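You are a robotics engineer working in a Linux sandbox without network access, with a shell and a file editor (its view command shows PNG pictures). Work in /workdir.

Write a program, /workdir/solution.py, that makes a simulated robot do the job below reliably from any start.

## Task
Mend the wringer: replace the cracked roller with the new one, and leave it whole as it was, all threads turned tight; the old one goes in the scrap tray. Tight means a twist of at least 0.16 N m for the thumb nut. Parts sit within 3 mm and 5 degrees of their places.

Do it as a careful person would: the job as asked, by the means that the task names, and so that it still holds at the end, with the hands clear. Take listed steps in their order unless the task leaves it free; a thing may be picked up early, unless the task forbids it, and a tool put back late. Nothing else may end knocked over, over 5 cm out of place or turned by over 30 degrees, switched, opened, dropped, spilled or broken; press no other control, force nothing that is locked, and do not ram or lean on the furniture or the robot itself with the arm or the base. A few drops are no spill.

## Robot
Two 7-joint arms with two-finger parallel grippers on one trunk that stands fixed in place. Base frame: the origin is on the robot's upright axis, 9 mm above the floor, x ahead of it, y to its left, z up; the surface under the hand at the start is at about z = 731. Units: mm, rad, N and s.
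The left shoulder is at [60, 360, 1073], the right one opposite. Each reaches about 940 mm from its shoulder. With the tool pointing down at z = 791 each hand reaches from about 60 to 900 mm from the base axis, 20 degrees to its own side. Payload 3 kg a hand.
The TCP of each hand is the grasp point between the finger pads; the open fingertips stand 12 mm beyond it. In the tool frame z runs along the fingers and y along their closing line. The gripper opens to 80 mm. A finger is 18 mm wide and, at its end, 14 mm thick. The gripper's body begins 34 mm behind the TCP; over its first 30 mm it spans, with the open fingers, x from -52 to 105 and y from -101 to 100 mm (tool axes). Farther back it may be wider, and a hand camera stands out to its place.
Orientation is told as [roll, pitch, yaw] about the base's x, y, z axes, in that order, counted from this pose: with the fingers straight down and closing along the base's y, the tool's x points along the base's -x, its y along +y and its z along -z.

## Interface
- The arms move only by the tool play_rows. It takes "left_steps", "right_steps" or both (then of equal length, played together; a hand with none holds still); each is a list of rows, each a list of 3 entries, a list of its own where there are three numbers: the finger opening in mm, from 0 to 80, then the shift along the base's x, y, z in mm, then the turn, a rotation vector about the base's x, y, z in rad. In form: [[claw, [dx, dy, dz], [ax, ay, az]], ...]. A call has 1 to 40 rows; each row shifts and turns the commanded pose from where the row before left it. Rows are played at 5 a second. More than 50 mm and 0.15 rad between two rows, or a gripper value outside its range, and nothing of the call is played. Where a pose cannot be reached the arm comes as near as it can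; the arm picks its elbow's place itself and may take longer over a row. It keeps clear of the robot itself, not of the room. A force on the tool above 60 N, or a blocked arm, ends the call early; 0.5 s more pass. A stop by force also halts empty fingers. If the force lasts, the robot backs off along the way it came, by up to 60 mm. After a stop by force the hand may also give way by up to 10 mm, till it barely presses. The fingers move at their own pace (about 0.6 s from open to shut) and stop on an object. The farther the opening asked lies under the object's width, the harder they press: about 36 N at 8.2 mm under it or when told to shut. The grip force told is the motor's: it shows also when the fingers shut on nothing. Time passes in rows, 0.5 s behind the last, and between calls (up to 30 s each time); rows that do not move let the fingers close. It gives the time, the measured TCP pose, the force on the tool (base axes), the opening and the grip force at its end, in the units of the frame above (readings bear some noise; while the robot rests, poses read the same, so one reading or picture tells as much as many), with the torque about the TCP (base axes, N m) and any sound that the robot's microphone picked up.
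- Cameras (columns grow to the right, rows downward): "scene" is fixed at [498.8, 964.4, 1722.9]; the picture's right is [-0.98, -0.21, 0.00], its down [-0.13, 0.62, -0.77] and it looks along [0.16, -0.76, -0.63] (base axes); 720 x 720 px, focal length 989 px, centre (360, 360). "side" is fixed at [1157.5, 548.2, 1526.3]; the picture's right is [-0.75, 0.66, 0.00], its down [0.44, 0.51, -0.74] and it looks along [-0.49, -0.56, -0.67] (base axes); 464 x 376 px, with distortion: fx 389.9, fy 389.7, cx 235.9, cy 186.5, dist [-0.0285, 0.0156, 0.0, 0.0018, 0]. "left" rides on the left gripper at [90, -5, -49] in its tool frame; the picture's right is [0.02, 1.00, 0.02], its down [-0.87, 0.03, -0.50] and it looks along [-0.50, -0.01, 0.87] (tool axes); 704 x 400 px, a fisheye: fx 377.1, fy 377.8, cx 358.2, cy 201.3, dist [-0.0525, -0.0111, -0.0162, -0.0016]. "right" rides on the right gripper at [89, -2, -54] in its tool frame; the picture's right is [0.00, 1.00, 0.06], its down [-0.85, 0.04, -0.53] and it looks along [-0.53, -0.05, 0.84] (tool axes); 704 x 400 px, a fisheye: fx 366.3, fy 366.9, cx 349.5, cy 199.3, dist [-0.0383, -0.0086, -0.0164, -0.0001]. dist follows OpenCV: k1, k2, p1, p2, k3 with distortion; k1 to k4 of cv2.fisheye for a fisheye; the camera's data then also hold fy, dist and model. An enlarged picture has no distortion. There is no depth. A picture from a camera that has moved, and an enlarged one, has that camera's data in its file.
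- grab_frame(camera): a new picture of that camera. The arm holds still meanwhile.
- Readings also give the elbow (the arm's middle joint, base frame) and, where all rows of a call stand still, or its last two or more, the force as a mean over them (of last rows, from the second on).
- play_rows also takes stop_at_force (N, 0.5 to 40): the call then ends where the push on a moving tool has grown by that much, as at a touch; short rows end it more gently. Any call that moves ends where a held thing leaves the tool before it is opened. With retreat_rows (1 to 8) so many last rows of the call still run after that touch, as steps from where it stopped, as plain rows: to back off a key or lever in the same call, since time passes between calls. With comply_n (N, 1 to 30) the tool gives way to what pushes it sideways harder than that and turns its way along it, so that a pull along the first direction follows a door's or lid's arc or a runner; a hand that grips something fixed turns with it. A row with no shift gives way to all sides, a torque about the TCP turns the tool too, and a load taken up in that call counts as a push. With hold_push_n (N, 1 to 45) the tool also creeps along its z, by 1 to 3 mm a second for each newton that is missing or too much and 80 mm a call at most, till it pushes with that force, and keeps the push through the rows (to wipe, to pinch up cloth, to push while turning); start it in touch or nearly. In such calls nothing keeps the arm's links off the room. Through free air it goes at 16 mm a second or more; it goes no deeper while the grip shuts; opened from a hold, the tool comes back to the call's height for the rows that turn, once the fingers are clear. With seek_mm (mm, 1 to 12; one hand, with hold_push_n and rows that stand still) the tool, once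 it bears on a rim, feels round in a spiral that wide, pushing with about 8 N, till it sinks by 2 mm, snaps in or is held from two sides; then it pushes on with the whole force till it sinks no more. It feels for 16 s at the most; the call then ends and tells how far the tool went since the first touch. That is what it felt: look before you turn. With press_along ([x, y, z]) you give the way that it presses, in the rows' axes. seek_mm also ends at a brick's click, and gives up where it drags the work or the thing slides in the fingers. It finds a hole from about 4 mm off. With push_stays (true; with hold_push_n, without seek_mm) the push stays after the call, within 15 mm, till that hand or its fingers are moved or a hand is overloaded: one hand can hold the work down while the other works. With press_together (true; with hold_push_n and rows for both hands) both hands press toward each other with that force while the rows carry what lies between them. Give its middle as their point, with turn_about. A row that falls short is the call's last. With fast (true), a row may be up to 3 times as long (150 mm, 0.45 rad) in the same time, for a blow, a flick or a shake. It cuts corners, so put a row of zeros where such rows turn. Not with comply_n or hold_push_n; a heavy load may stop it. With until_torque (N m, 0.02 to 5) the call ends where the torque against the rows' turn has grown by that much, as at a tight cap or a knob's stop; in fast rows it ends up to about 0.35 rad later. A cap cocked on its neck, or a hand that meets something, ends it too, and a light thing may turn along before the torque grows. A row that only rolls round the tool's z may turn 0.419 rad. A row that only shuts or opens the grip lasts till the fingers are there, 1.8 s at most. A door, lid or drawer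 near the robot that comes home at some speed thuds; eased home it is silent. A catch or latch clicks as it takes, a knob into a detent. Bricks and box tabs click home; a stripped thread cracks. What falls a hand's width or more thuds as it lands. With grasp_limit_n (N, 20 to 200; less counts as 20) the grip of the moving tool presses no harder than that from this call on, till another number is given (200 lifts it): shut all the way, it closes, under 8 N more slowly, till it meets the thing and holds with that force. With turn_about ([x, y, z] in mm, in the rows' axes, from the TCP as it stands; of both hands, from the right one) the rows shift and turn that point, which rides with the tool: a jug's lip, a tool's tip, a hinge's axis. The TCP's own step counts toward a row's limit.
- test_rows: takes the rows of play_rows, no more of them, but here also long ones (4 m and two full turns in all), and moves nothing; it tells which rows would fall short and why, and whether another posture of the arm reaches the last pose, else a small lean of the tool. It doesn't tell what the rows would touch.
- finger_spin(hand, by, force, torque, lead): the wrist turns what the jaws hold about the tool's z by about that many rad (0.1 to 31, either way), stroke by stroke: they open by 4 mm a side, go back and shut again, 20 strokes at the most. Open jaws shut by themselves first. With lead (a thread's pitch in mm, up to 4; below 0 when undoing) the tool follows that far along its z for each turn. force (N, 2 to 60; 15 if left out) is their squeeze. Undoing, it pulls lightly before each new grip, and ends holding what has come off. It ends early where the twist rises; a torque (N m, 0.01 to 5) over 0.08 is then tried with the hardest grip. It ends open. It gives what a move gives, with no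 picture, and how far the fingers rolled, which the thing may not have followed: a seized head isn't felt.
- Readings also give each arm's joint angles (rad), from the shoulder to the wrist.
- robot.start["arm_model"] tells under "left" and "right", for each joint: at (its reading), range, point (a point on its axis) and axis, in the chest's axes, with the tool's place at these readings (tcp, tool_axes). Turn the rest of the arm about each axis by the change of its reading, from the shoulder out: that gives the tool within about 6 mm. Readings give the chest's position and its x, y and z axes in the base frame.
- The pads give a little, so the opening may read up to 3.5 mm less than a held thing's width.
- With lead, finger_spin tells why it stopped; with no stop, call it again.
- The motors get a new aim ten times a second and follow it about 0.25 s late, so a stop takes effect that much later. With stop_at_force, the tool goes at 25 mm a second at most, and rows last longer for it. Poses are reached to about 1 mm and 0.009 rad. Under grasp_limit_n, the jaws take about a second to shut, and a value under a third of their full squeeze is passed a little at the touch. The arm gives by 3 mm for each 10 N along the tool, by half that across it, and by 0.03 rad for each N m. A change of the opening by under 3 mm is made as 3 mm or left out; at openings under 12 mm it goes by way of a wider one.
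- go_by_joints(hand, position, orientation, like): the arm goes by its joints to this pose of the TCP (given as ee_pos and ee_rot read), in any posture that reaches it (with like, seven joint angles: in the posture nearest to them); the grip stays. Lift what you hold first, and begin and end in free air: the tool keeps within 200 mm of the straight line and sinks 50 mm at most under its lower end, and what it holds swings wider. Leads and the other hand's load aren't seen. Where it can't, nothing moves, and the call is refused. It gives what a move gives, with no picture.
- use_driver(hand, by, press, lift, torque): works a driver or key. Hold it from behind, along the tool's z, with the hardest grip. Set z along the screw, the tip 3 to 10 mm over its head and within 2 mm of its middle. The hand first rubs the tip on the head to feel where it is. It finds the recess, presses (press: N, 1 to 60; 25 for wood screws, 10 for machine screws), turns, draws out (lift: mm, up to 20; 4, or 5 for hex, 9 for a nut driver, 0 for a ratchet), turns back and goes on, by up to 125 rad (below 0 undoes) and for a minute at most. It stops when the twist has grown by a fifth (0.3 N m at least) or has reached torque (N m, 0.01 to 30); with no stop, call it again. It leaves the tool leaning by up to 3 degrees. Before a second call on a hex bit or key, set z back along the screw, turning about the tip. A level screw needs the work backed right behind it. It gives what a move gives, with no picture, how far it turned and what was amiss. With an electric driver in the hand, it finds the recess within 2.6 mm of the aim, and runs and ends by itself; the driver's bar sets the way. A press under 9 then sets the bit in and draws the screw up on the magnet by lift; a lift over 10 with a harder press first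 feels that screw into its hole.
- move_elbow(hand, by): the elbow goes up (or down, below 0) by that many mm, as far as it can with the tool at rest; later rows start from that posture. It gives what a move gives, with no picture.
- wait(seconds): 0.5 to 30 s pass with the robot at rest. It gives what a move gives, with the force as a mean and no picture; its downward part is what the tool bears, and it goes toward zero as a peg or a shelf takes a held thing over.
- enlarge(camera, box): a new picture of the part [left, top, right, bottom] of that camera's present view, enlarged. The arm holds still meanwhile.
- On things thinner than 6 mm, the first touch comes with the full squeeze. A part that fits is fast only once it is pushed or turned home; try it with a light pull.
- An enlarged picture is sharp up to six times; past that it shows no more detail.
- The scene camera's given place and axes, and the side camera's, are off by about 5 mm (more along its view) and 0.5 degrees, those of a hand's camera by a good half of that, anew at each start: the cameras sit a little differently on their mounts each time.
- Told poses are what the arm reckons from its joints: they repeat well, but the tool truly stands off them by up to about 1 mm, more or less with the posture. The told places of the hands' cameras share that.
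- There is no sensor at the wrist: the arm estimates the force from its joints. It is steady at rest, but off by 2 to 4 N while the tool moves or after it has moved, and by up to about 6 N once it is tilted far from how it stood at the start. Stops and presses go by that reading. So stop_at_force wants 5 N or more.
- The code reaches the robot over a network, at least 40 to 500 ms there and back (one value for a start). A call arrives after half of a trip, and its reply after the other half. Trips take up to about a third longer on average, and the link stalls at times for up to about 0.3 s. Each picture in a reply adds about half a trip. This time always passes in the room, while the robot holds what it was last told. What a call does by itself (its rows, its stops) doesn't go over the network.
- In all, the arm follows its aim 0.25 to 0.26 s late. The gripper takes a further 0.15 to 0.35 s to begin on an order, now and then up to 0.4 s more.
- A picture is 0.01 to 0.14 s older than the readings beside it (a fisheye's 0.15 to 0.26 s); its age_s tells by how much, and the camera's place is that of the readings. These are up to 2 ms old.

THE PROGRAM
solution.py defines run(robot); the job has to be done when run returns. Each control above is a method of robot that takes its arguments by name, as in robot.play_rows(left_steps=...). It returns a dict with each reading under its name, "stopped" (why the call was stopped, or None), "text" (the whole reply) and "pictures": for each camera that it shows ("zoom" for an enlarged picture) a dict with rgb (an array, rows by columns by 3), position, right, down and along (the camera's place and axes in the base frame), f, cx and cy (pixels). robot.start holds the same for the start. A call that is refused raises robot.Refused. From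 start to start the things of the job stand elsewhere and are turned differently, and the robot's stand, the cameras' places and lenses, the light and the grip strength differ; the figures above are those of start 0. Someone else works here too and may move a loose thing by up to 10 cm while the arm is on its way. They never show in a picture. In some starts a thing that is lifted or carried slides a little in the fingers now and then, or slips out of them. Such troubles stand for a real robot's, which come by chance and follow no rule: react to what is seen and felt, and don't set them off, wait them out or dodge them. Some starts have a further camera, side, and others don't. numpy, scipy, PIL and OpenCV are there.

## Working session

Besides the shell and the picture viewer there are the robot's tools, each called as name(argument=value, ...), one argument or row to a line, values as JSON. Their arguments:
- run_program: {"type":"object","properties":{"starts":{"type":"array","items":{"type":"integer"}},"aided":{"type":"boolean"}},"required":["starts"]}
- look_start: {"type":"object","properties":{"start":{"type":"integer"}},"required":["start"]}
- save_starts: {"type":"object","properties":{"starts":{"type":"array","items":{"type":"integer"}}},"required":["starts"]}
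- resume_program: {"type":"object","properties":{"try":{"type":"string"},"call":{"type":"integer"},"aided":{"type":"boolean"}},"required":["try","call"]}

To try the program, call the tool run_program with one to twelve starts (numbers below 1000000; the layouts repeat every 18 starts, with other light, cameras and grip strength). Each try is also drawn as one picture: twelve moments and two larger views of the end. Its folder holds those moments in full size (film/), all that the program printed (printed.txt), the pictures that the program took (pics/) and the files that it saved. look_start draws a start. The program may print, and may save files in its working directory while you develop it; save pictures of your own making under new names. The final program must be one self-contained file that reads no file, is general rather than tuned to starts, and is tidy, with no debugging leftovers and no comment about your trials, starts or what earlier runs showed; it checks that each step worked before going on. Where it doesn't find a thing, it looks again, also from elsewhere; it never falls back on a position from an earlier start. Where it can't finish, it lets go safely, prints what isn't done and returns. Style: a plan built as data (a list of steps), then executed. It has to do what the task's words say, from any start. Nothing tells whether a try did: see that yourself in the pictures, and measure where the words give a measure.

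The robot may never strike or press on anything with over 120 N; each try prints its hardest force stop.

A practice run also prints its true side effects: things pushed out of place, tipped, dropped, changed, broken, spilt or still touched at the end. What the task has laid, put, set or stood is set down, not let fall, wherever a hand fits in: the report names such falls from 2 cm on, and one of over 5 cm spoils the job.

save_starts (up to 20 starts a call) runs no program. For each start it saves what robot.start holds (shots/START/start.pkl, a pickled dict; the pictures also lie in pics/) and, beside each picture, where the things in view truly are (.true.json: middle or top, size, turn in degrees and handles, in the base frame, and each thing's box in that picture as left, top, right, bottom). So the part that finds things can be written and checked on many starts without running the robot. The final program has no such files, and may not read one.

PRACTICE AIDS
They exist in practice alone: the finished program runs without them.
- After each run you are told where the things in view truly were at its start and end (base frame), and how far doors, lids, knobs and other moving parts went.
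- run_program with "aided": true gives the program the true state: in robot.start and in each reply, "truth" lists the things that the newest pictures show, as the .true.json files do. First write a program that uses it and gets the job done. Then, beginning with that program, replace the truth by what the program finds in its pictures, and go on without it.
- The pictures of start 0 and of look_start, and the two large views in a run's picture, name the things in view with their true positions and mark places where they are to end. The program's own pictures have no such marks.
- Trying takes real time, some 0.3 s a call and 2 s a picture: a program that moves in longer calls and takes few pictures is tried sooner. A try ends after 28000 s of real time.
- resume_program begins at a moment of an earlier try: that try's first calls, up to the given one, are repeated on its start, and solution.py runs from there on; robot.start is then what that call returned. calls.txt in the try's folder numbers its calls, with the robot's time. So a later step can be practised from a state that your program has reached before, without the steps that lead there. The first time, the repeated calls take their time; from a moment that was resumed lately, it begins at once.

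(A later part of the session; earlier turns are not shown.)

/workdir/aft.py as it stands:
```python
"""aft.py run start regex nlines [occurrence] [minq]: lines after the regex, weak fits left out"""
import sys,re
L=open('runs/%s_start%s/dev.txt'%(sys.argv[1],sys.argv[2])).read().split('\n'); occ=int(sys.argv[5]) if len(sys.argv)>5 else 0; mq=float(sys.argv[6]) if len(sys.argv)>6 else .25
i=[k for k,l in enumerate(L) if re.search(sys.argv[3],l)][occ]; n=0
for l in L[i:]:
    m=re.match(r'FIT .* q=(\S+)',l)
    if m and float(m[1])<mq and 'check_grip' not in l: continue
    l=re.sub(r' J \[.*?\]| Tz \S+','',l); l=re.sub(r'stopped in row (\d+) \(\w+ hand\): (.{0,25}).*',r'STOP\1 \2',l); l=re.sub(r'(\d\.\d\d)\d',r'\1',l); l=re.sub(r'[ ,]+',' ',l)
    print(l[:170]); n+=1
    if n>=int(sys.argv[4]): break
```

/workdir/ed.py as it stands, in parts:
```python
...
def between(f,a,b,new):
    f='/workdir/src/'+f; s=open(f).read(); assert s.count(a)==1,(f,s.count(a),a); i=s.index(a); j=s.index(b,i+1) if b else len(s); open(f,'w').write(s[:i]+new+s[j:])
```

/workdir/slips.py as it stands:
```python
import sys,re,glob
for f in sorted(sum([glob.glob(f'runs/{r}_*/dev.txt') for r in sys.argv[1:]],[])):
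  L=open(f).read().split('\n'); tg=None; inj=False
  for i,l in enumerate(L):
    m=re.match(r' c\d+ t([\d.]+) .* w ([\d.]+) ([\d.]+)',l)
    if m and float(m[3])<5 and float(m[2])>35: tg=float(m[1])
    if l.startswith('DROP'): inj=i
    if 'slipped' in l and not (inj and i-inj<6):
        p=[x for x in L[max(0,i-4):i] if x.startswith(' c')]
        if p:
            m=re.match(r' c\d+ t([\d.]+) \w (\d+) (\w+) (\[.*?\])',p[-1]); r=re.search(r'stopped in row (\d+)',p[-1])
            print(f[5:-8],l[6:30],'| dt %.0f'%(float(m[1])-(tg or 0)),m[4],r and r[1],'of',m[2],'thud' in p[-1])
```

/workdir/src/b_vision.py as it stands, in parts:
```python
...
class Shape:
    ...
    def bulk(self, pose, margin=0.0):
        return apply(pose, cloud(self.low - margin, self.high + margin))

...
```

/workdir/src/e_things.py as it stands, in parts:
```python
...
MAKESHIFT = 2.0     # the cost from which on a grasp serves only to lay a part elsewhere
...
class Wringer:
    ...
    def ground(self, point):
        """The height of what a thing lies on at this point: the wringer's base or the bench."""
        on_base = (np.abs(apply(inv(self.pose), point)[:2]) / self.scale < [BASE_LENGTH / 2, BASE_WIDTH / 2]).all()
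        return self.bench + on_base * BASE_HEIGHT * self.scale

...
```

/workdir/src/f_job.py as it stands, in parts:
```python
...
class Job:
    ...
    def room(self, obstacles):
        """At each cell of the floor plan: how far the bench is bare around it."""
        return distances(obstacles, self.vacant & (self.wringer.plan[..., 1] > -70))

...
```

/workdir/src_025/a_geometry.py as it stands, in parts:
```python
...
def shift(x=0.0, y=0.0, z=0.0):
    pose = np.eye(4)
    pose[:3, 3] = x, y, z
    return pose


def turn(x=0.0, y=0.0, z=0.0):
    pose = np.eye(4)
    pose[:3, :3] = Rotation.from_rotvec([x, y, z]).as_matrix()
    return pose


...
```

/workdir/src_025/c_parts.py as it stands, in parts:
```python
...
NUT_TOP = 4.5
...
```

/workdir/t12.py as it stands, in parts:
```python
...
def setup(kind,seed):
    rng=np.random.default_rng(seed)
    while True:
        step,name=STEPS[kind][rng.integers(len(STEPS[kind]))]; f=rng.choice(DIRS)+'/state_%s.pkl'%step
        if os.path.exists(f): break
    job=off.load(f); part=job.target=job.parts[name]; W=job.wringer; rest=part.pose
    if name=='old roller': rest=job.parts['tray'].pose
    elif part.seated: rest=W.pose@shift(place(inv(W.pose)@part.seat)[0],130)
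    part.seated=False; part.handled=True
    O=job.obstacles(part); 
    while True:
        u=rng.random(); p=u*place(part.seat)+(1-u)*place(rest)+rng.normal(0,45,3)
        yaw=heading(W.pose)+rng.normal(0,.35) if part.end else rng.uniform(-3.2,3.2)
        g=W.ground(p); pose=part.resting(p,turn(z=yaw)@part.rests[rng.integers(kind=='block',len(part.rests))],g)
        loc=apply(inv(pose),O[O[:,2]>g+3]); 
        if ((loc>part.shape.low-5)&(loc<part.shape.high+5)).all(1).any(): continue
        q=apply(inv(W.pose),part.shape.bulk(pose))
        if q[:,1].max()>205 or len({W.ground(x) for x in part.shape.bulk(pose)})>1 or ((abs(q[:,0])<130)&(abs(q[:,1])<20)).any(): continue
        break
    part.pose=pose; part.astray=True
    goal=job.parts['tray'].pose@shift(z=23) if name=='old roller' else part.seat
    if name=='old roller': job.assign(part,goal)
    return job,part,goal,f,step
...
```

```bash
cd /workdir
python - <<'EOF'
from ed import *
s=open('t12.py').read().replace(" or len({W.ground(x) for x in part.shape.bulk(pose)})>1"," or max(W.ground(x) for x in part.shape.bulk(pose))>g").replace("rng.normal(0,45,3)","rng.normal(0,25,3)").replace("O[O[:,2]>g+3]","O[O[:,2]>g+6]"); open('t12.py','w').write(s)
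EOF
python t12.py block 100 0;  python t12.py nut 100 0
python - <<'EOF'
from ed import *
between('e_things.py','''        above = [(MAKESHIFT + abs(lean)''','        return [(cost, turn(z=yaw) @ grasp) for','''        above = [(MAKESHIFT + abs(lean) + 2 * abs(skew),
                  shift(4.5, 0, -16 * self.scale) @ turn(y=np.pi / 2) @ turn(z=yaw + skew) @ turn(y=lean))
                 for yaw in QUARTERS for lean in (0, -0.5, 0.5, 0.95) for skew in (0, -0.31, 0.31, -0.62, 0.62)]
''')
between('e_things.py','''        """Poses of the hand on the part, each with a cost; leaning''','class Block','''        """Poses of the hand on the part, each with a cost; leaning the hand gains reach or room."""
        top = turn(x=np.pi) @ shift(z=10.5) if pose[2, 2] < 0 else shift(z=NUT_TOP * self.scale + 2.5)
        return [(cost, top @ shift(z=1.75 * bool(lean)) @ turn(y=lean))
                for cost, lean in ((0, 0), (0.7, -0.35), (MAKESHIFT, -0.55), (MAKESHIFT, 0.9))]


''')
EOF
python t12.py block 100 22 | cut -c1-90;  python t12.py nut 100 22 | cut -c1-90
```

```text
block ok 89 of 100 picks [(2, 22), (3, 65), (5, 1), (6, 1)] hits in ok 2 max time 17
nut ok 70 of 100 picks [(1, 39), (3, 31)] hits in ok 0 max time 15
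block ok 94 of 100 picks [(2, 21), (3, 72), (5, 1)] hits in ok 1 max time 12
49 017_start110/remove_left_block [74. 46. 21.] l!  r!  l!  r!  l! 
55 025_start121/install_right_block [-70. -47.  21.] l!  l!  l!  l!  l! 
62 025_start117/remove_right_block [-173.   44.   23.] r!  r!  r!  r!  r! 
79 025_start123/remove_left_block [163.  51.  22.] r!  l!  r!  r!  l! 
91 017_start108/install_left_block [72. 36. 21.] r!  l!  r!  l!  r! 
95 025_start115/remove_right_block [-95.  86.  14.] r!  l!  r(o) r!  l!  r! 
nut ok 74 of 100 picks [(1, 39), (2, 2), (3, 33)] hits in ok 1 max time 15
0 025_start117/run_down_right_nut [-156.   48.   15.] r!  r!  r!  r!  r! 
1 025_start115/remove_right_nut [-166.   46.   15.] r!  r!  r!  r!  r! 
6 025_start115/remove_right_nut [-180.   42.   15.] r!  r!  r!  r!  r! 
9 025_start122/remove_right_nut [-161.   52.   15.] r!  r!  r!  r!  r! 
17 025_start121/run_down_left_nut [207.  81.   6.] l H [there is no room on th] l H [there
20 017_start108/run_down_right_nut [-153.   41.   14.] r!  r!  r!  r!  r! 
21 025_start120/remove_right_nut [-97.  91.   6.] r!  r!  r!  r!  r! 
26 025_start114/run_down_right_nut [-118.   76.    6.] r!  l!  r!  l!  r! 
34 017_start101/remove_left_nut [159. -47.  15.] [the left nut cannot be] [the left nut ca
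35 017_start109/remove_left_nut [168.  42.  15.] l!  l!  l!  l!  l! 
39 025_start115/remove_left_nut [150.  39.  15.] l!  r!  l!  r!  l! 
51 025_start123/remove_right_nut [-200.  -18.    6.] [the right nut cannot b] [the right n
54 017_start106/remove_right_nut [-145.   44.   14.] r!  r!  r!  r!  r! 
56 025_start119/remove_right_nut [-111.   73.    6.] r!  r!  r!  r!  r! 
59 025_start121/run_down_left_nut [209.  69.   6.] l H [there is no room on th] l H [there
61 017_start110/remove_right_nut [-168.   43.   14.] r!  r!  r!  r!  r! 
62 025_start117/remove_right_nut [-161.   43.   15.] r!  r!  r!  r!  r! 
63 025_start116/remove_right_nut [-155.   42.   15.] r!  r!  r!  r!  r! 
66 025_start123/run_down_right_nut [-147.   44.   15.] r!  r!  r!  r!  r! 
69 025_start116/remove_left_nut [166.  42.  15.] l!  r!  l!  r!  l! 
79 025_start123/remove_left_nut [142.  46.  15.] l!  r!  l!  r!  l! 
81 025_start113/remove_left_nut [147.  38.  15.] l!  r!  l!  r!  l! 
```

```bash
cd /workdir && python - <<'EOF'
from ed import *
between('e_things.py','''        # A toppled block is gripped aslant''','        return [(cost, turn(z=yaw) @ grasp) for','''        # A toppled block is gripped aslant, to stand it up; or from above, even askew, to lay it where there is room.
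        aslant = [(0, shift(-4.5, 0, 2.3) @ turn(y=-0.7)), (0.2, shift(4.5, 0, 1.5) @ turn(y=1.05))]
        top = shift(4.5, 0, -16 * self.scale) @ turn(y=np.pi / 2)
        above = [(MAKESHIFT + abs(lean) + 2 * abs(skew), top @ turn(z=yaw + skew) @ turn(y=lean) @ shift(z=back))
                 for yaw in QUARTERS for skew in np.linspace(-0.62, 0.62, 5)
                 for lean, back in ((0, 0), (-0.55, 7), (0.5, 4), (0.95, 7))]
''')
between('e_things.py','''        return [(cost, top @ shift(z=1.75''','class Block','''        return [(0, top), (0.7, top @ shift(z=1.75) @ turn(y=-0.35)),
                (MAKESHIFT, top @ shift(-8, 0, 2) @ turn(y=-0.55)), (MAKESHIFT, top @ shift(8, 0, 2) @ turn(y=0.9))]


''')
EOF
python t12.py block 100 22 | cut -c1-90;  python t12.py nut 100 22 | cut -c1-90
```

```text
block ok 97 of 100 picks [(2, 22), (3, 74), (7, 1)] hits in ok 1 max time 13
49 017_start110/remove_left_block [74. 46. 21.] l!  r!  l!  r!  l! 
62 025_start117/remove_right_block [-173.   44.   23.] r!  r!  r!  r!  r! 
79 025_start123/remove_left_block [163.  51.  22.] r!  l!  r!  l!  r! 
nut ok 77 of 100 picks [(1, 39), (2, 2), (3, 34), (5, 1), (6, 1)] hits in ok 3 max time 15
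0 025_start117/run_down_right_nut [-156.   48.   15.] r!  r!  r!  r!  r! 
1 025_start115/remove_right_nut [-166.   46.   15.] r!  r!  r!  r!  r! 
6 025_start115/remove_right_nut [-180.   42.   15.] r!  r!  r!  r!  r! 
9 025_start122/remove_right_nut [-161.   52.   15.] r!  r!  r!  r!  r! 
17 025_start121/run_down_left_nut [207.  81.   6.] l H [there is no room on th] l H [there
20 017_start108/run_down_right_nut [-153.   41.   14.] r!  r!  r!  r!  r! 
21 025_start120/remove_right_nut [-97.  91.   6.] r!  r!  r!  r!  r! 
26 025_start114/run_down_right_nut [-118.   76.    6.] r!  l!  r!  l!  r! 
34 017_start101/remove_left_nut [159. -47.  15.] [the left nut cannot be] [the left nut ca
35 017_start109/remove_left_nut [168.  42.  15.] l!  l!  l!  l!  l! 
39 025_start115/remove_left_nut [150.  39.  15.] l!  l!  l!  l!  l! 
51 025_start123/remove_right_nut [-200.  -18.    6.] [the right nut cannot b] [the right n
54 017_start106/remove_right_nut [-145.   44.   14.] r!  l!  r!  r!  l! 
56 025_start119/remove_right_nut [-111.   73.    6.] r!  r!  r!  r!  r! 
59 025_start121/run_down_left_nut [209.  69.   6.] l H [there is no room on th] l H [there
61 017_start110/remove_right_nut [-168.   43.   14.] r!  r!  r!  r!  r! 
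62 025_start117/remove_right_nut [-161.   43.   15.] r!  r!  r!  r!  r! 
63 025_start116/remove_right_nut [-155.   42.   15.] r!  r!  r!  r!  r! 
66 025_start123/run_down_right_nut [-147.   44.   15.] r!  r!  r!  r!  r! 
79 025_start123/remove_left_nut [142.  46.  15.] l!  r!  l!  r!  l! 
81 025_start113/remove_left_nut [147.  38.  15.] l!  r!  l!  r!  l! 
92 025_start117/remove_right_nut [-143.   49.   15.] r!  r!  r!  r!  r! 
```

```bash
cd /workdir && wc -l src/*.py
```

```text
  131 src/a_geometry.py
  301 src/b_vision.py
   81 src/c_parts.py
  229 src/d_arm.py
  190 src/e_things.py
  738 src/f_job.py
   83 src/z_dev.py
 1753 total
```

```bash
cd /workdir && cat src/f_job.py | sed -n 1,420p
```

```text
# ---------------------------------------------------------------- the job

SURE = 0.25         # the least sureness of a fit that is believed
DETOUR = 2.0        # the awkwardness at the goal from which on a part is set down and gripped anew
SWAY = 2.2          # the radius of the circles in which a part feels for its guides
TIGHT = 0.22        # N m: the twist that a nut has to stand, with a margin
MEETING = 560.0     # how far ahead of the trunk the two hands meet
GENTLE_GRIP, FULL_GRIP = 40, 200
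ATTEMPTS = 6
# The points of the bench, in the wringer's axes, over which a hand looks for a part.
LOOKOUTS = [[0, 110, 0], [-330, 40, 0], [-560, 40, 0], [-250, -150, 0], [250, -150, 0], [330, 40, 0], [560, 40, 0]]


class Job:
    def __init__(self, robot):
        self.robot = robot
        self.arms = [Arm(robot, name) for name in HANDS]
        self.wringer = self.vacant = None
        self.parts = {}
        self.troubled = False
        self.load = self.source = None      # the part in the hand, and where on the bench it lay
        self.seen = self.held = self.held_at_first = None       # its pose in the hand

    # ------------------------------------------------------------ getting about

    def safe_level(self):
        hang = self.load.foot + abs(self.held[2, 3]) if self.load else 0
        return self.wringer.top + 22 + max(hang, 20)

    def use(self, arm):
        """Make this the working arm; the other one gets out of its way."""
        for other in self.arms:
            if other is not arm:
                self.send_home(other)
        self.arm = arm
        return arm

    def send_home(self, arm):
        if norm(place(arm.aim) - place(arm.home)) > 20:
            arm.travel(arm.home, self.safe_level() + 40)

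    def cramped(self, hand):
        """Whether the working hand would be within a finger's breadth of the wringer or the bench in this pose."""
        room = self.arm.clearances(hand, self.arm.opening, self.machine()).min()
        return min(room, lowest(hand, self.arm.opening) - self.wringer.bench) < 14

    def go(self, target):
        """Pass over the wringer and come down to the target; where room is short, slowly and by feel."""
        arm, level = self.arm, self.safe_level()
        if arm.stretch(target) > REACH + 35:
            raise Trouble(f"{place(target).round()} is out of the {arm.name} hand's reach")
        short = [z for z in np.arange(0, level - target[2, 3], 8) if self.cramped(arm.drawn_in(raised(target, z)))]
        arm.travel(raised(target, short[-1] + 8) if short else target, level)
        if short and arm.feel(target, force=10, pace=4):
            raise Trouble(f"the {arm.name} hand met something on its way down")

    def can_go(self, target):
        """Whether the arm gets there; only for a steeply leaning hand is that in doubt."""
        return target[2, 2] > 0.92 or self.arm.reaches(*self.arm.route(target, self.safe_level()))

    def overlook(self, point, distance):
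        """A view of the point from high up. A loaded hand stays right over it, and leans to see past its load."""
        if self.load:
            arm, over = self.arm, shift(*point) @ shift(z=0.7 * distance) @ turn(z=heading(self.arm.pose))
            self.go(arm.drawn_in(min((over @ turn(x=roll) for roll in (-0.72, 0.72)), key=arm.stretch)))
        else:
            arm = self.use(min(self.arms, key=lambda a: norm(point - a.shoulder) - 100 * (a is self.arm)))
            ahead, aside, down = apply(arm.mount, distance * UP)
            back = min(ahead, norm((point - arm.shoulder)[:2]) - NEAREST)
            arm.opening = 80
            self.go(arm.drawn_in(shift(*point) @ turn(z=arm.bearing(point)) @ shift(-back, -aside, -down)))
        view = arm.glance()
        if self.load:
            body = tube(self.load.foot + 1, -self.load.end, self.load.end)
            view.screens.append(apply(arm.pose @ self.held @ turn(y=np.pi / 2), body))
        return view

    def loose_parts(self, but):
        return [part for part in self.parts.values() if part is not but and part.pose is not None and not part.seated]

    def machine(self):
        """Points of the wringer as it now stands."""
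        return np.vstack([self.wringer.bulk] + [p.shape.bulk(p.seat) for p in self.parts.values() if p.seated])

    def obstacles(self, but):
        return np.vstack([self.machine()] + [part.shape.bulk(part.pose) for part in self.loose_parts(but)])

    def awkwardness(self, arm, hand, opening, obstacles):
        """The cost of having the hand in this pose: under 1 where it reaches and has room."""
        room = arm.clearances(hand, opening, obstacles)
        return (arm.effort(raised(hand, 30)) + abs(hand[2, 1]) + np.sum(room < 1) / 2 + min(np.sum(room < 8) / 100, 1)
                + max(0, self.wringer.bench + 1.5 - lowest(hand, opening)))

    def easiest(self, arm, part, pose, grasp, obstacles):
        """Among the poses that are the same to the part: the least awkwardness for this grasp, and that pose."""
        opening = part.girth(grasp) + 16
        return cheapest((self.awkwardness(arm, pose @ turned @ grasp, opening, obstacles), pose @ turned)
                        for turned in part.symmetries())

    # ------------------------------------------------------------ finding things

    def find_wringer(self, _, attempt):
        if attempt:
            for arm in self.arms:
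                arm.move(arm.home @ shift(z=120) @ turn(z=0.3 * (attempt - 2) * arm.side) @ turn(y=-0.2))
            views = [arm.glance() for arm in self.arms]
            views.append(View(self.robot.grab_frame(camera="scene")["pictures"]["scene"]))
        else:
            views = [View(picture) for picture in self.robot.start["pictures"].values()]
        score, pose = spot_wringer(views)
        if score < 0.3:
            raise Trouble("the wringer is not to be seen")
        self.adopt(Wringer(pose, ROUGH_SCALE))
        cast = self.arm.look(apply(pose, cloud([-350, 0, 0], [350, 200, 0], 50))).cast
        sights, touches = [], []
        for number, hand in enumerate(HANDS):
            nut = self.parts[f"{hand} nut"]
            nut.arm.cast = cast
            sights += [(number, self.arms.index(nut.arm), *sight) for sight in self.sight_nut(nut)]
            touches.append((number, self.touch_nut(nut)))
        wringer, errors = gauge(sights, touches, self.wringer)
        for number, (arm, error) in enumerate(zip(self.arms, errors)):
            arm.correction, arm.cast, arm.gauged = error, cast, any(sight[1] == number for sight in sights)
        self.adopt(wringer)

    def adopt(self, wringer):
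        self.wringer, self.parts = wringer, wringer.parts()
        for part in self.parts.values():
            if part.seated:
                self.assign(part)
        spare = self.parts["new roller"]
        spare.pose, spare.seated, spare.handled = None, False, True

    def assign(self, part, *elsewhere):
        """Choose the arm and grasp for the part's seat, and other poses if given. If it can, each arm takes one nut."""
        options = []
        for arm, (cost, grasp) in itertools.product(self.arms, part.grasps(part.seat)):
            cost += sum(self.easiest(arm, part, pose, grasp, self.wringer.bulk)[0] for pose in (part.seat, *elsewhere))
            options.append((cost - 1.5 * (part.name == f"{arm.name} nut"), arm, grasp))
        _, part.arm, part.grasp = cheapest(options)

    def sight_nut(self, nut):
        """Look at the nut from afar, then from four near places: the camera's told pose and the nut in its axes."""
        arm = self.use(nut.arm)
        arm.opening = 70
        low, high = self.sweep(nut)
        middle = (low + high) / 2
        sights = []
        for yaw, stand, span in ((middle, [45, 0, 95], 32), (middle, [5, 0, 60], 14), (low, [0, 0, 32], 16),
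                                 (high, [0, 0, 30], 20), (middle, [0, 0, 28], 16)):
            facing = turn(z=yaw) @ shift(*-place(nut.grasp)) @ nut.grasp
            self.go(arm.drawn_in(shift(*place(nut.pose)) @ facing @ shift(*stand)))
            view = arm.look(nut.shape.bulk(nut.pose, 0.7 * span))
            pose, sure = fit(view, nut.shape, nut.pose, freedoms([X, Y, UP]), [span, span, min(span, 20)])
            if sure < (SURE if sights else SURE / 2):
                raise Trouble(f"the {nut.name} is not to be seen")
            nut.pose = pose
            sights.append((view.told, place(inv(view.pose) @ pose)))
        nut.pose = shift(*np.mean([apply(*sight) for sight in sights[1:]], 0))
        return sights[1:]

    def touch_nut(self, nut):
        """The height of the nut's top, felt with the fingertips astride the stud."""
        arm = nut.arm
        facing = turn(z=np.mean(self.sweep(nut))) @ shift(*-place(nut.grasp)) @ nut.grasp
        tip = np.array([-9 * np.sign(nut.grasp[2, 0]), 0, -FINGERTIP])
        touching = shift(*place(nut.pose)) @ shift(z=NUT_TOP) @ facing @ shift(*-tip)
        arm.move(raised(touching, 26))
        arm.jaws(15)
        if not arm.feel(raised(touching, -26), force=6, pace=1.5):
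            raise Trouble(f"the {nut.name} is not to be felt")
        top = apply(arm.pose, tip)[2]
        arm.move(raised(arm.aim, 30))
        return top

    def survey_bench(self, _, attempt):
        """Map the bare bench, and find the tray and the new roller."""
        maps = []
        for x, name in ((-330, "tray"), (330, "new roller")):
            view = self.overlook(apply(self.wringer.pose, [x, 60, 0]), 420 + 20 * attempt)
            maps.append(np.nan_to_num(view.from_above(is_bench, self.wringer.bench)))
            self.find(self.parts[name], view)
        self.vacant = np.max(maps, 0) > 0.5

    def find(self, part, *views):
        """Look for the part in the given views, then where it was last, then, with an empty hand, all over the bench."""
        points = [] if part.pose is None else [place(at_height(part.pose, self.wringer.bench))]
        points += list(apply(part.pose, ring(80, 0, 4)) if self.load else apply(self.wringer.pose, LOOKOUTS))
        views = itertools.chain(views, (self.overlook(point, 370) for point in points))
        best = SURE
        for sure, pose in itertools.chain.from_iterable(self.spot(part, view) for view in views):
            if sure > best:
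                best, part.pose = sure, pose
            if sure > part.certain:
                break
        part.tried = [*part.tried, *part.shape.bulk(part.pose)] if SURE < best < part.certain else []
        part.astray = best == SURE
        if part.astray:
            raise Missing(f"the {part.name} is not to be found")

    def spot(self, part, view):
        """Enlarge the places in the view that look like the part. Yields good fits there, and how sure they are."""
        if part.pose is not None and not part.astray:
            yield self.fit_lying(view, part, part.pose, 16)[::-1]
        wringer, (level, length, width) = self.wringer, part.patch()
        taken = [other.shape.bulk(other.pose) for other in self.loose_parts(part)
                 if "tray" not in (other.name, part.name)]
        allowed = (wringer.surroundings & (norm(FLOOR_PLAN + wringer.bench * UP - place(view.pose)) < 600)
                   & (distances(np.vstack([0 * X, *taken, *(part.tried if part.astray else [])])) > 8))
        patch = part.shape.tint, wringer.bench + level, length, width
        for score, rough in likely_places([view], [patch], 3, allowed):
            if score < 0.22:
                return
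            point = place(raised(rough, wringer.bench + level))
            sight = place(view.pose) - point
            guesses = [part.resting(point, turn(z=heading(rough)) @ turned, wringer.ground(point))
                       for turned in part.lookalikes()]
            guesses = [shift(*sight[:2] / sight[2] * (apply(guess, part.shape.middle) - point)[2]) @ guess
                       for guess in guesses]
            close = view if self.load else self.arm.look(part.shape.bulk(guesses[0], 18))
            # A roller that fits as it lies flat need not be tried leaning.
            for group in (guesses[:1], guesses[1:]) if isinstance(part, Roller) else [guesses]:
                sure, pose = surest(self.fit_lying(close, part, guess, 16)[::-1] for guess in group)
                yield sure * allowed[cells(place(pose))], pose

    def fit_lying(self, view, part, pose, span):
        """Fit a part on the bench. A nut may lie on either face; a roller higher and aslant, as on its cradle."""
        if part.round:
            ground = apply(pose, part.shape.corners)[:, 2].min()
            faces = [part.resting(place(pose), turn(z=heading(pose)) @ rest, ground) for rest in part.rests]
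            return surest(fit(view, part.shape, face, LEVEL[:2], [span, span])[::-1] for face in faces)[::-1]
        ways = freedoms([X, Y], [UP], place(pose) - apply(pose, part.shape.middle))
        pose, sure = fit(view, part.shape, pose, ways, [span, span, min(0.8, span / part.shape.high[0])])
        if isinstance(part, Roller):
            ways = freedoms([X, Y, UP], [UP, np.cross(UP, pose[:3, 0])])
            pose, sure = fit(view, part.shape, pose, ways, [8, 8, 10, 0.03, 0.08])
            pose = from_angles([*place(pose), 0, -np.arcsin(pose[2, 0]), heading(pose)])
        return pose, sure

    def inspect(self, part, arm, hand):
        """Look at a loose part from just over the hand's pose on it, or as near to that as there is room."""
        self.use(arm).opening = 70
        stand = (shift(*place(hand)) @ turn(z=heading(hand)) @ shift(min(0, 55 - part.end), 0, 50)
                 @ turn(y=np.clip(-np.arcsin(hand[2, 0]), -0.35, 0.1)))
        away = self.wringer.pose[:3, 1] * np.sign(apply(inv(self.wringer.pose), place(hand))[1])
        while self.cramped(arm.drawn_in(stand)):
            stand = shift(*(6 * away + 3 * UP)) @ stand
        self.go(arm.drawn_in(stand))
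        pose, sure = self.fit_lying(arm.look(part.shape.bulk(part.pose, 12)), part, part.pose, 10)
        part.astray = sure < (SURE if norm(place(pose) - place(part.pose)) > 4 else SURE / 2)
        if not part.astray:
            part.pose = pose

    # ------------------------------------------------------------ picking up and setting down

    def close_on(self, part, pose, grasp):
        """Come down on the part from above and grip it."""
        arm, target = self.arm, pose @ grasp
        arm.opening = part.girth(grasp) + 16
        over = raised(target, apply(pose, part.shape.corners)[:, 2].max() + 16 - lowest(target, arm.opening))
        if any(map(self.cramped, arm.path([over], 15))):
            self.go(over)
        else:
            arm.move(over)
        if arm.feel(target, force=9, pace=4):
            if arm.pose[2, 3] > target[2, 3] + 5.5:
                raise Trouble(f"the fingers met something over the {part.name}")
            arm.play([raised(arm.aim, 0.5)])
        arm.jaws(0, grasp_limit_n=FULL_GRIP)
        square = inv(centred(inv(grasp), part.shape.middle))
        if not part.girth(square) - 4.5 < arm.width < part.girth(grasp) + 2.5:
            raise Trouble(f"the fingers did not close on the {part.name}")
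        self.take(part, pose)

    def take(self, part, pose):
        """Note how the freshly gripped part sits in the fingers."""
        self.arm.load_width = min(self.arm.width, part.width)
        self.load, self.source = part, None
        self.held = self.seen = centred(inv(self.arm.pose) @ pose, part.shape.middle)
        part.seated, part.astray, part.handled, part.tried = False, False, True, []
        self.held_at_first = self.check_grip(fresh=True)

    def check_grip(self, fresh=False):
        """See how the load sits in the fingers: they centre it, but it can slide and swing between them."""
        arm, part = self.arm, self.load
        arm.pause()
        arm.check_load()
        expected = arm.pose @ self.seen
        view = arm.look(part.shape.bulk(expected, 4))
        if isinstance(part, Block):
            view.screens += self.wringer.posts
        x, y, z = (expected if part.end else arm.pose)[:3, :3].T
        if not fresh:
            ways = freedoms([x, y, z], [y], place(expected) - place(arm.pose))
            spans = [3 if part.end else 9, 1, 10, 0.25]
        elif part.end:
            ways, spans = freedoms([y, z], [z]), [2, 4, 0.012]
        else:
            ways, spans = freedoms([x, y, z]), [5, 2, 5]
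        pose, sure = fit(view, part.shape, expected, ways, spans)
        moved = gap(expected, pose)
        slid = moved[2] < 4 and (norm(moved[:3]) > 1.2 or norm(moved[3:]) > (0.02 if part.end else 0.05))
        if sure > SURE and (fresh or slid):
            self.seen = inv(arm.pose) @ pose
        self.held = centred(self.seen, part.shape.middle)
        return self.held

    def lift(self, by):
        """Lift the load by feel. One that is caught is lowered again and given up."""
        arm, start = self.arm, self.arm.aim
        if arm.feel(raised(start, by), force=30):
            arm.feel(start, force=40)
            arm.load_width = None
            raise Trouble(f"the {self.load.name} is caught")

    def let_go(self):
        arm, part = self.arm, self.load
        part.pose, self.load = arm.pose @ self.held, None
        arm.jaws(arm.width + 15)
        arm.move(raised(arm.aim, 45), pace=25)

    def choose_grasp(self, part, goal):
        """The best arm and grasp for a loose part, and whether they bring it to the goal without a new grip."""
        obstacles, options = self.obstacles(part), []
        for arm, (cost, grasp) in itertools.product(self.arms, part.grasps(part.pose)):
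            fitting = part.pose[2, 2] > 0.5 and cost < MAKESHIFT
            placing = self.easiest(arm, part, goal, grasp, self.wringer.bulk)[0] if fitting else DETOUR
            picking, pose = self.easiest(arm, part, part.pose, grasp, obstacles)
            cost += (picking + 2 * min(placing, DETOUR) + 0.2 * (arm is not part.arm)
                     + sum(a is arm and np.allclose(g, grasp) for a, g in part.failures))
            options.append((cost, arm, grasp, placing < DETOUR, heading(pose @ grasp)))
        options.sort(key=lambda option: option[0])
        for _, arm, grasp, direct, yaw in itertools.takewhile(lambda option: option[0] < options[0][0] + 2, options):
            if direct or next(self.free_places(arm, part, inv(grasp), yaw), None) is not None:
                return arm, grasp, direct
        return options[0][1:4]

    def fetch(self, part, goal):
        """Pick a loose part up so that it can go to the goal; if need be, first stand it up or pass it on."""
        for _ in range(8):
            if part.astray:
                self.find(part)
            if len(part.failures) > 1:
                self.make_room(part)
            arm, grasp, direct = self.choose_grasp(part, goal)
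            _, pose = self.easiest(arm, part, part.pose, grasp, self.obstacles(part))
            turned = inv(part.pose) @ pose
            self.inspect(part, arm, pose @ grasp)
            if part.astray or (part.round and part.pose[2, 2] * pose[2, 2] < 0):
                continue
            part.failures.append((arm, grasp))
            if not self.can_go(part.pose @ turned @ grasp):
                continue
            self.close_on(part, part.pose @ turned, grasp)
            part.failures.pop()
            self.source = arm.pose @ self.held
            self.lift(20)
            if direct:
                return
            if pose[2, 2] < -0.5:
                self.hand_over()
            part.astray = abs(pose[2, 2]) < 0.5
            self.put_down(self.free_place())
        raise Trouble(f"the {part.name} cannot be picked up")

    def make_room(self, part):
        """Move the nuts and blocks away that leave no room for the fingers beside the part."""
        near = distances(part.shape.bulk(part.pose))
        for other in self.loose_parts(part):
            if isinstance(other, (Nut, Block)) and near[cells(other.shape.bulk(other.pose))].min() < 25:
                part.failures = []
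                self.remove(other, 0)

    def hand_over(self):
        """Turn a nut over: the hands face each other, and the free one takes it from the far side."""
        nut, giver = self.load, self.arm
        taker, = (arm for arm in self.arms if arm is not giver)
        level = self.wringer.top + 140
        giver.travel(shift(MEETING, 0, level) @ giver.inward, level)
        middle = shift(*place(giver.pose @ self.check_grip())) @ taker.inward
        taker.opening = nut.width + 20
        taker.travel(middle @ shift(z=50), level)
        if taker.feel(middle @ nut.grasps(nut.seat)[0][1], force=12):
            raise Trouble("the hands met each other")
        taker.jaws(0, grasp_limit_n=FULL_GRIP)
        taken = abs(taker.width - nut.width) < 4
        self.arm, free = (taker, giver) if taken else (giver, taker)
        free.jaws(nut.width + 20)
        free.move(free.aim @ shift(z=130))
        self.use(self.arm)
        if not taken:
            raise Trouble(f"the {taker.name} hand did not get the {nut.name}")
        self.take(nut, middle)
        taker.move(shift(MEETING, 0, level))

    def room(self, obstacles):
        """At each cell of the floor plan: how far the bench is bare around it."""
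        return distances(obstacles, self.vacant & (self.wringer.plan[..., 1] > -70))

    def free_places(self, arm, part, held, yaw):
        """Bare places where the arm can leave the part, so held, and where it can be fetched again.

        Near places come first, and roomy ones that the part's own arm reaches before all others.
        """
        plan, bench, known = self.wringer.plan, self.wringer.bench, self.obstacles(part)
        room = self.room(known)
        clutter = FLOOR_PLAN[::2, ::2][(~self.vacant & (np.abs(plan[..., :2]) < [800, 220]).all(-1))[::2, ::2]]
        obstacles = np.vstack([known, clutter + (bench + 10) * UP])
        rest = max(part.rests, key=lambda r: min(lowest(part.resting(UP, r, 0) @ inv(held), 50), -2))
        spins = np.arange(-4, 4) * np.pi / (16 if part.end else 4)
        spine = np.linspace(-1, 1, 13)[:, None] * X * part.shape.high[0]
        grasps = [grasp for cost, grasp in part.grasps(rest) if cost < 1]
        fitting = [(part.arm, grasp) for grasp in grasps
                   if rest[2, 2] < 0.5 or self.easiest(part.arm, part, part.seat, grasp, self.wringer.bulk)[0] < DETOUR]
        for takers, margin in ((fitting, 48), (fitting, 34), (list(itertools.product(self.arms, grasps)), 34)):
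            allowed = (room > margin) & (np.abs(plan[..., 0]) < 560) & (plan[..., 1] < 175)
            for other in self.loose_parts(part):
                if other.name in ("tray", "new roller"):
                    allowed &= norm((FLOOR_PLAN - place(other.pose))[..., :2]) > 2.6 * margin
```

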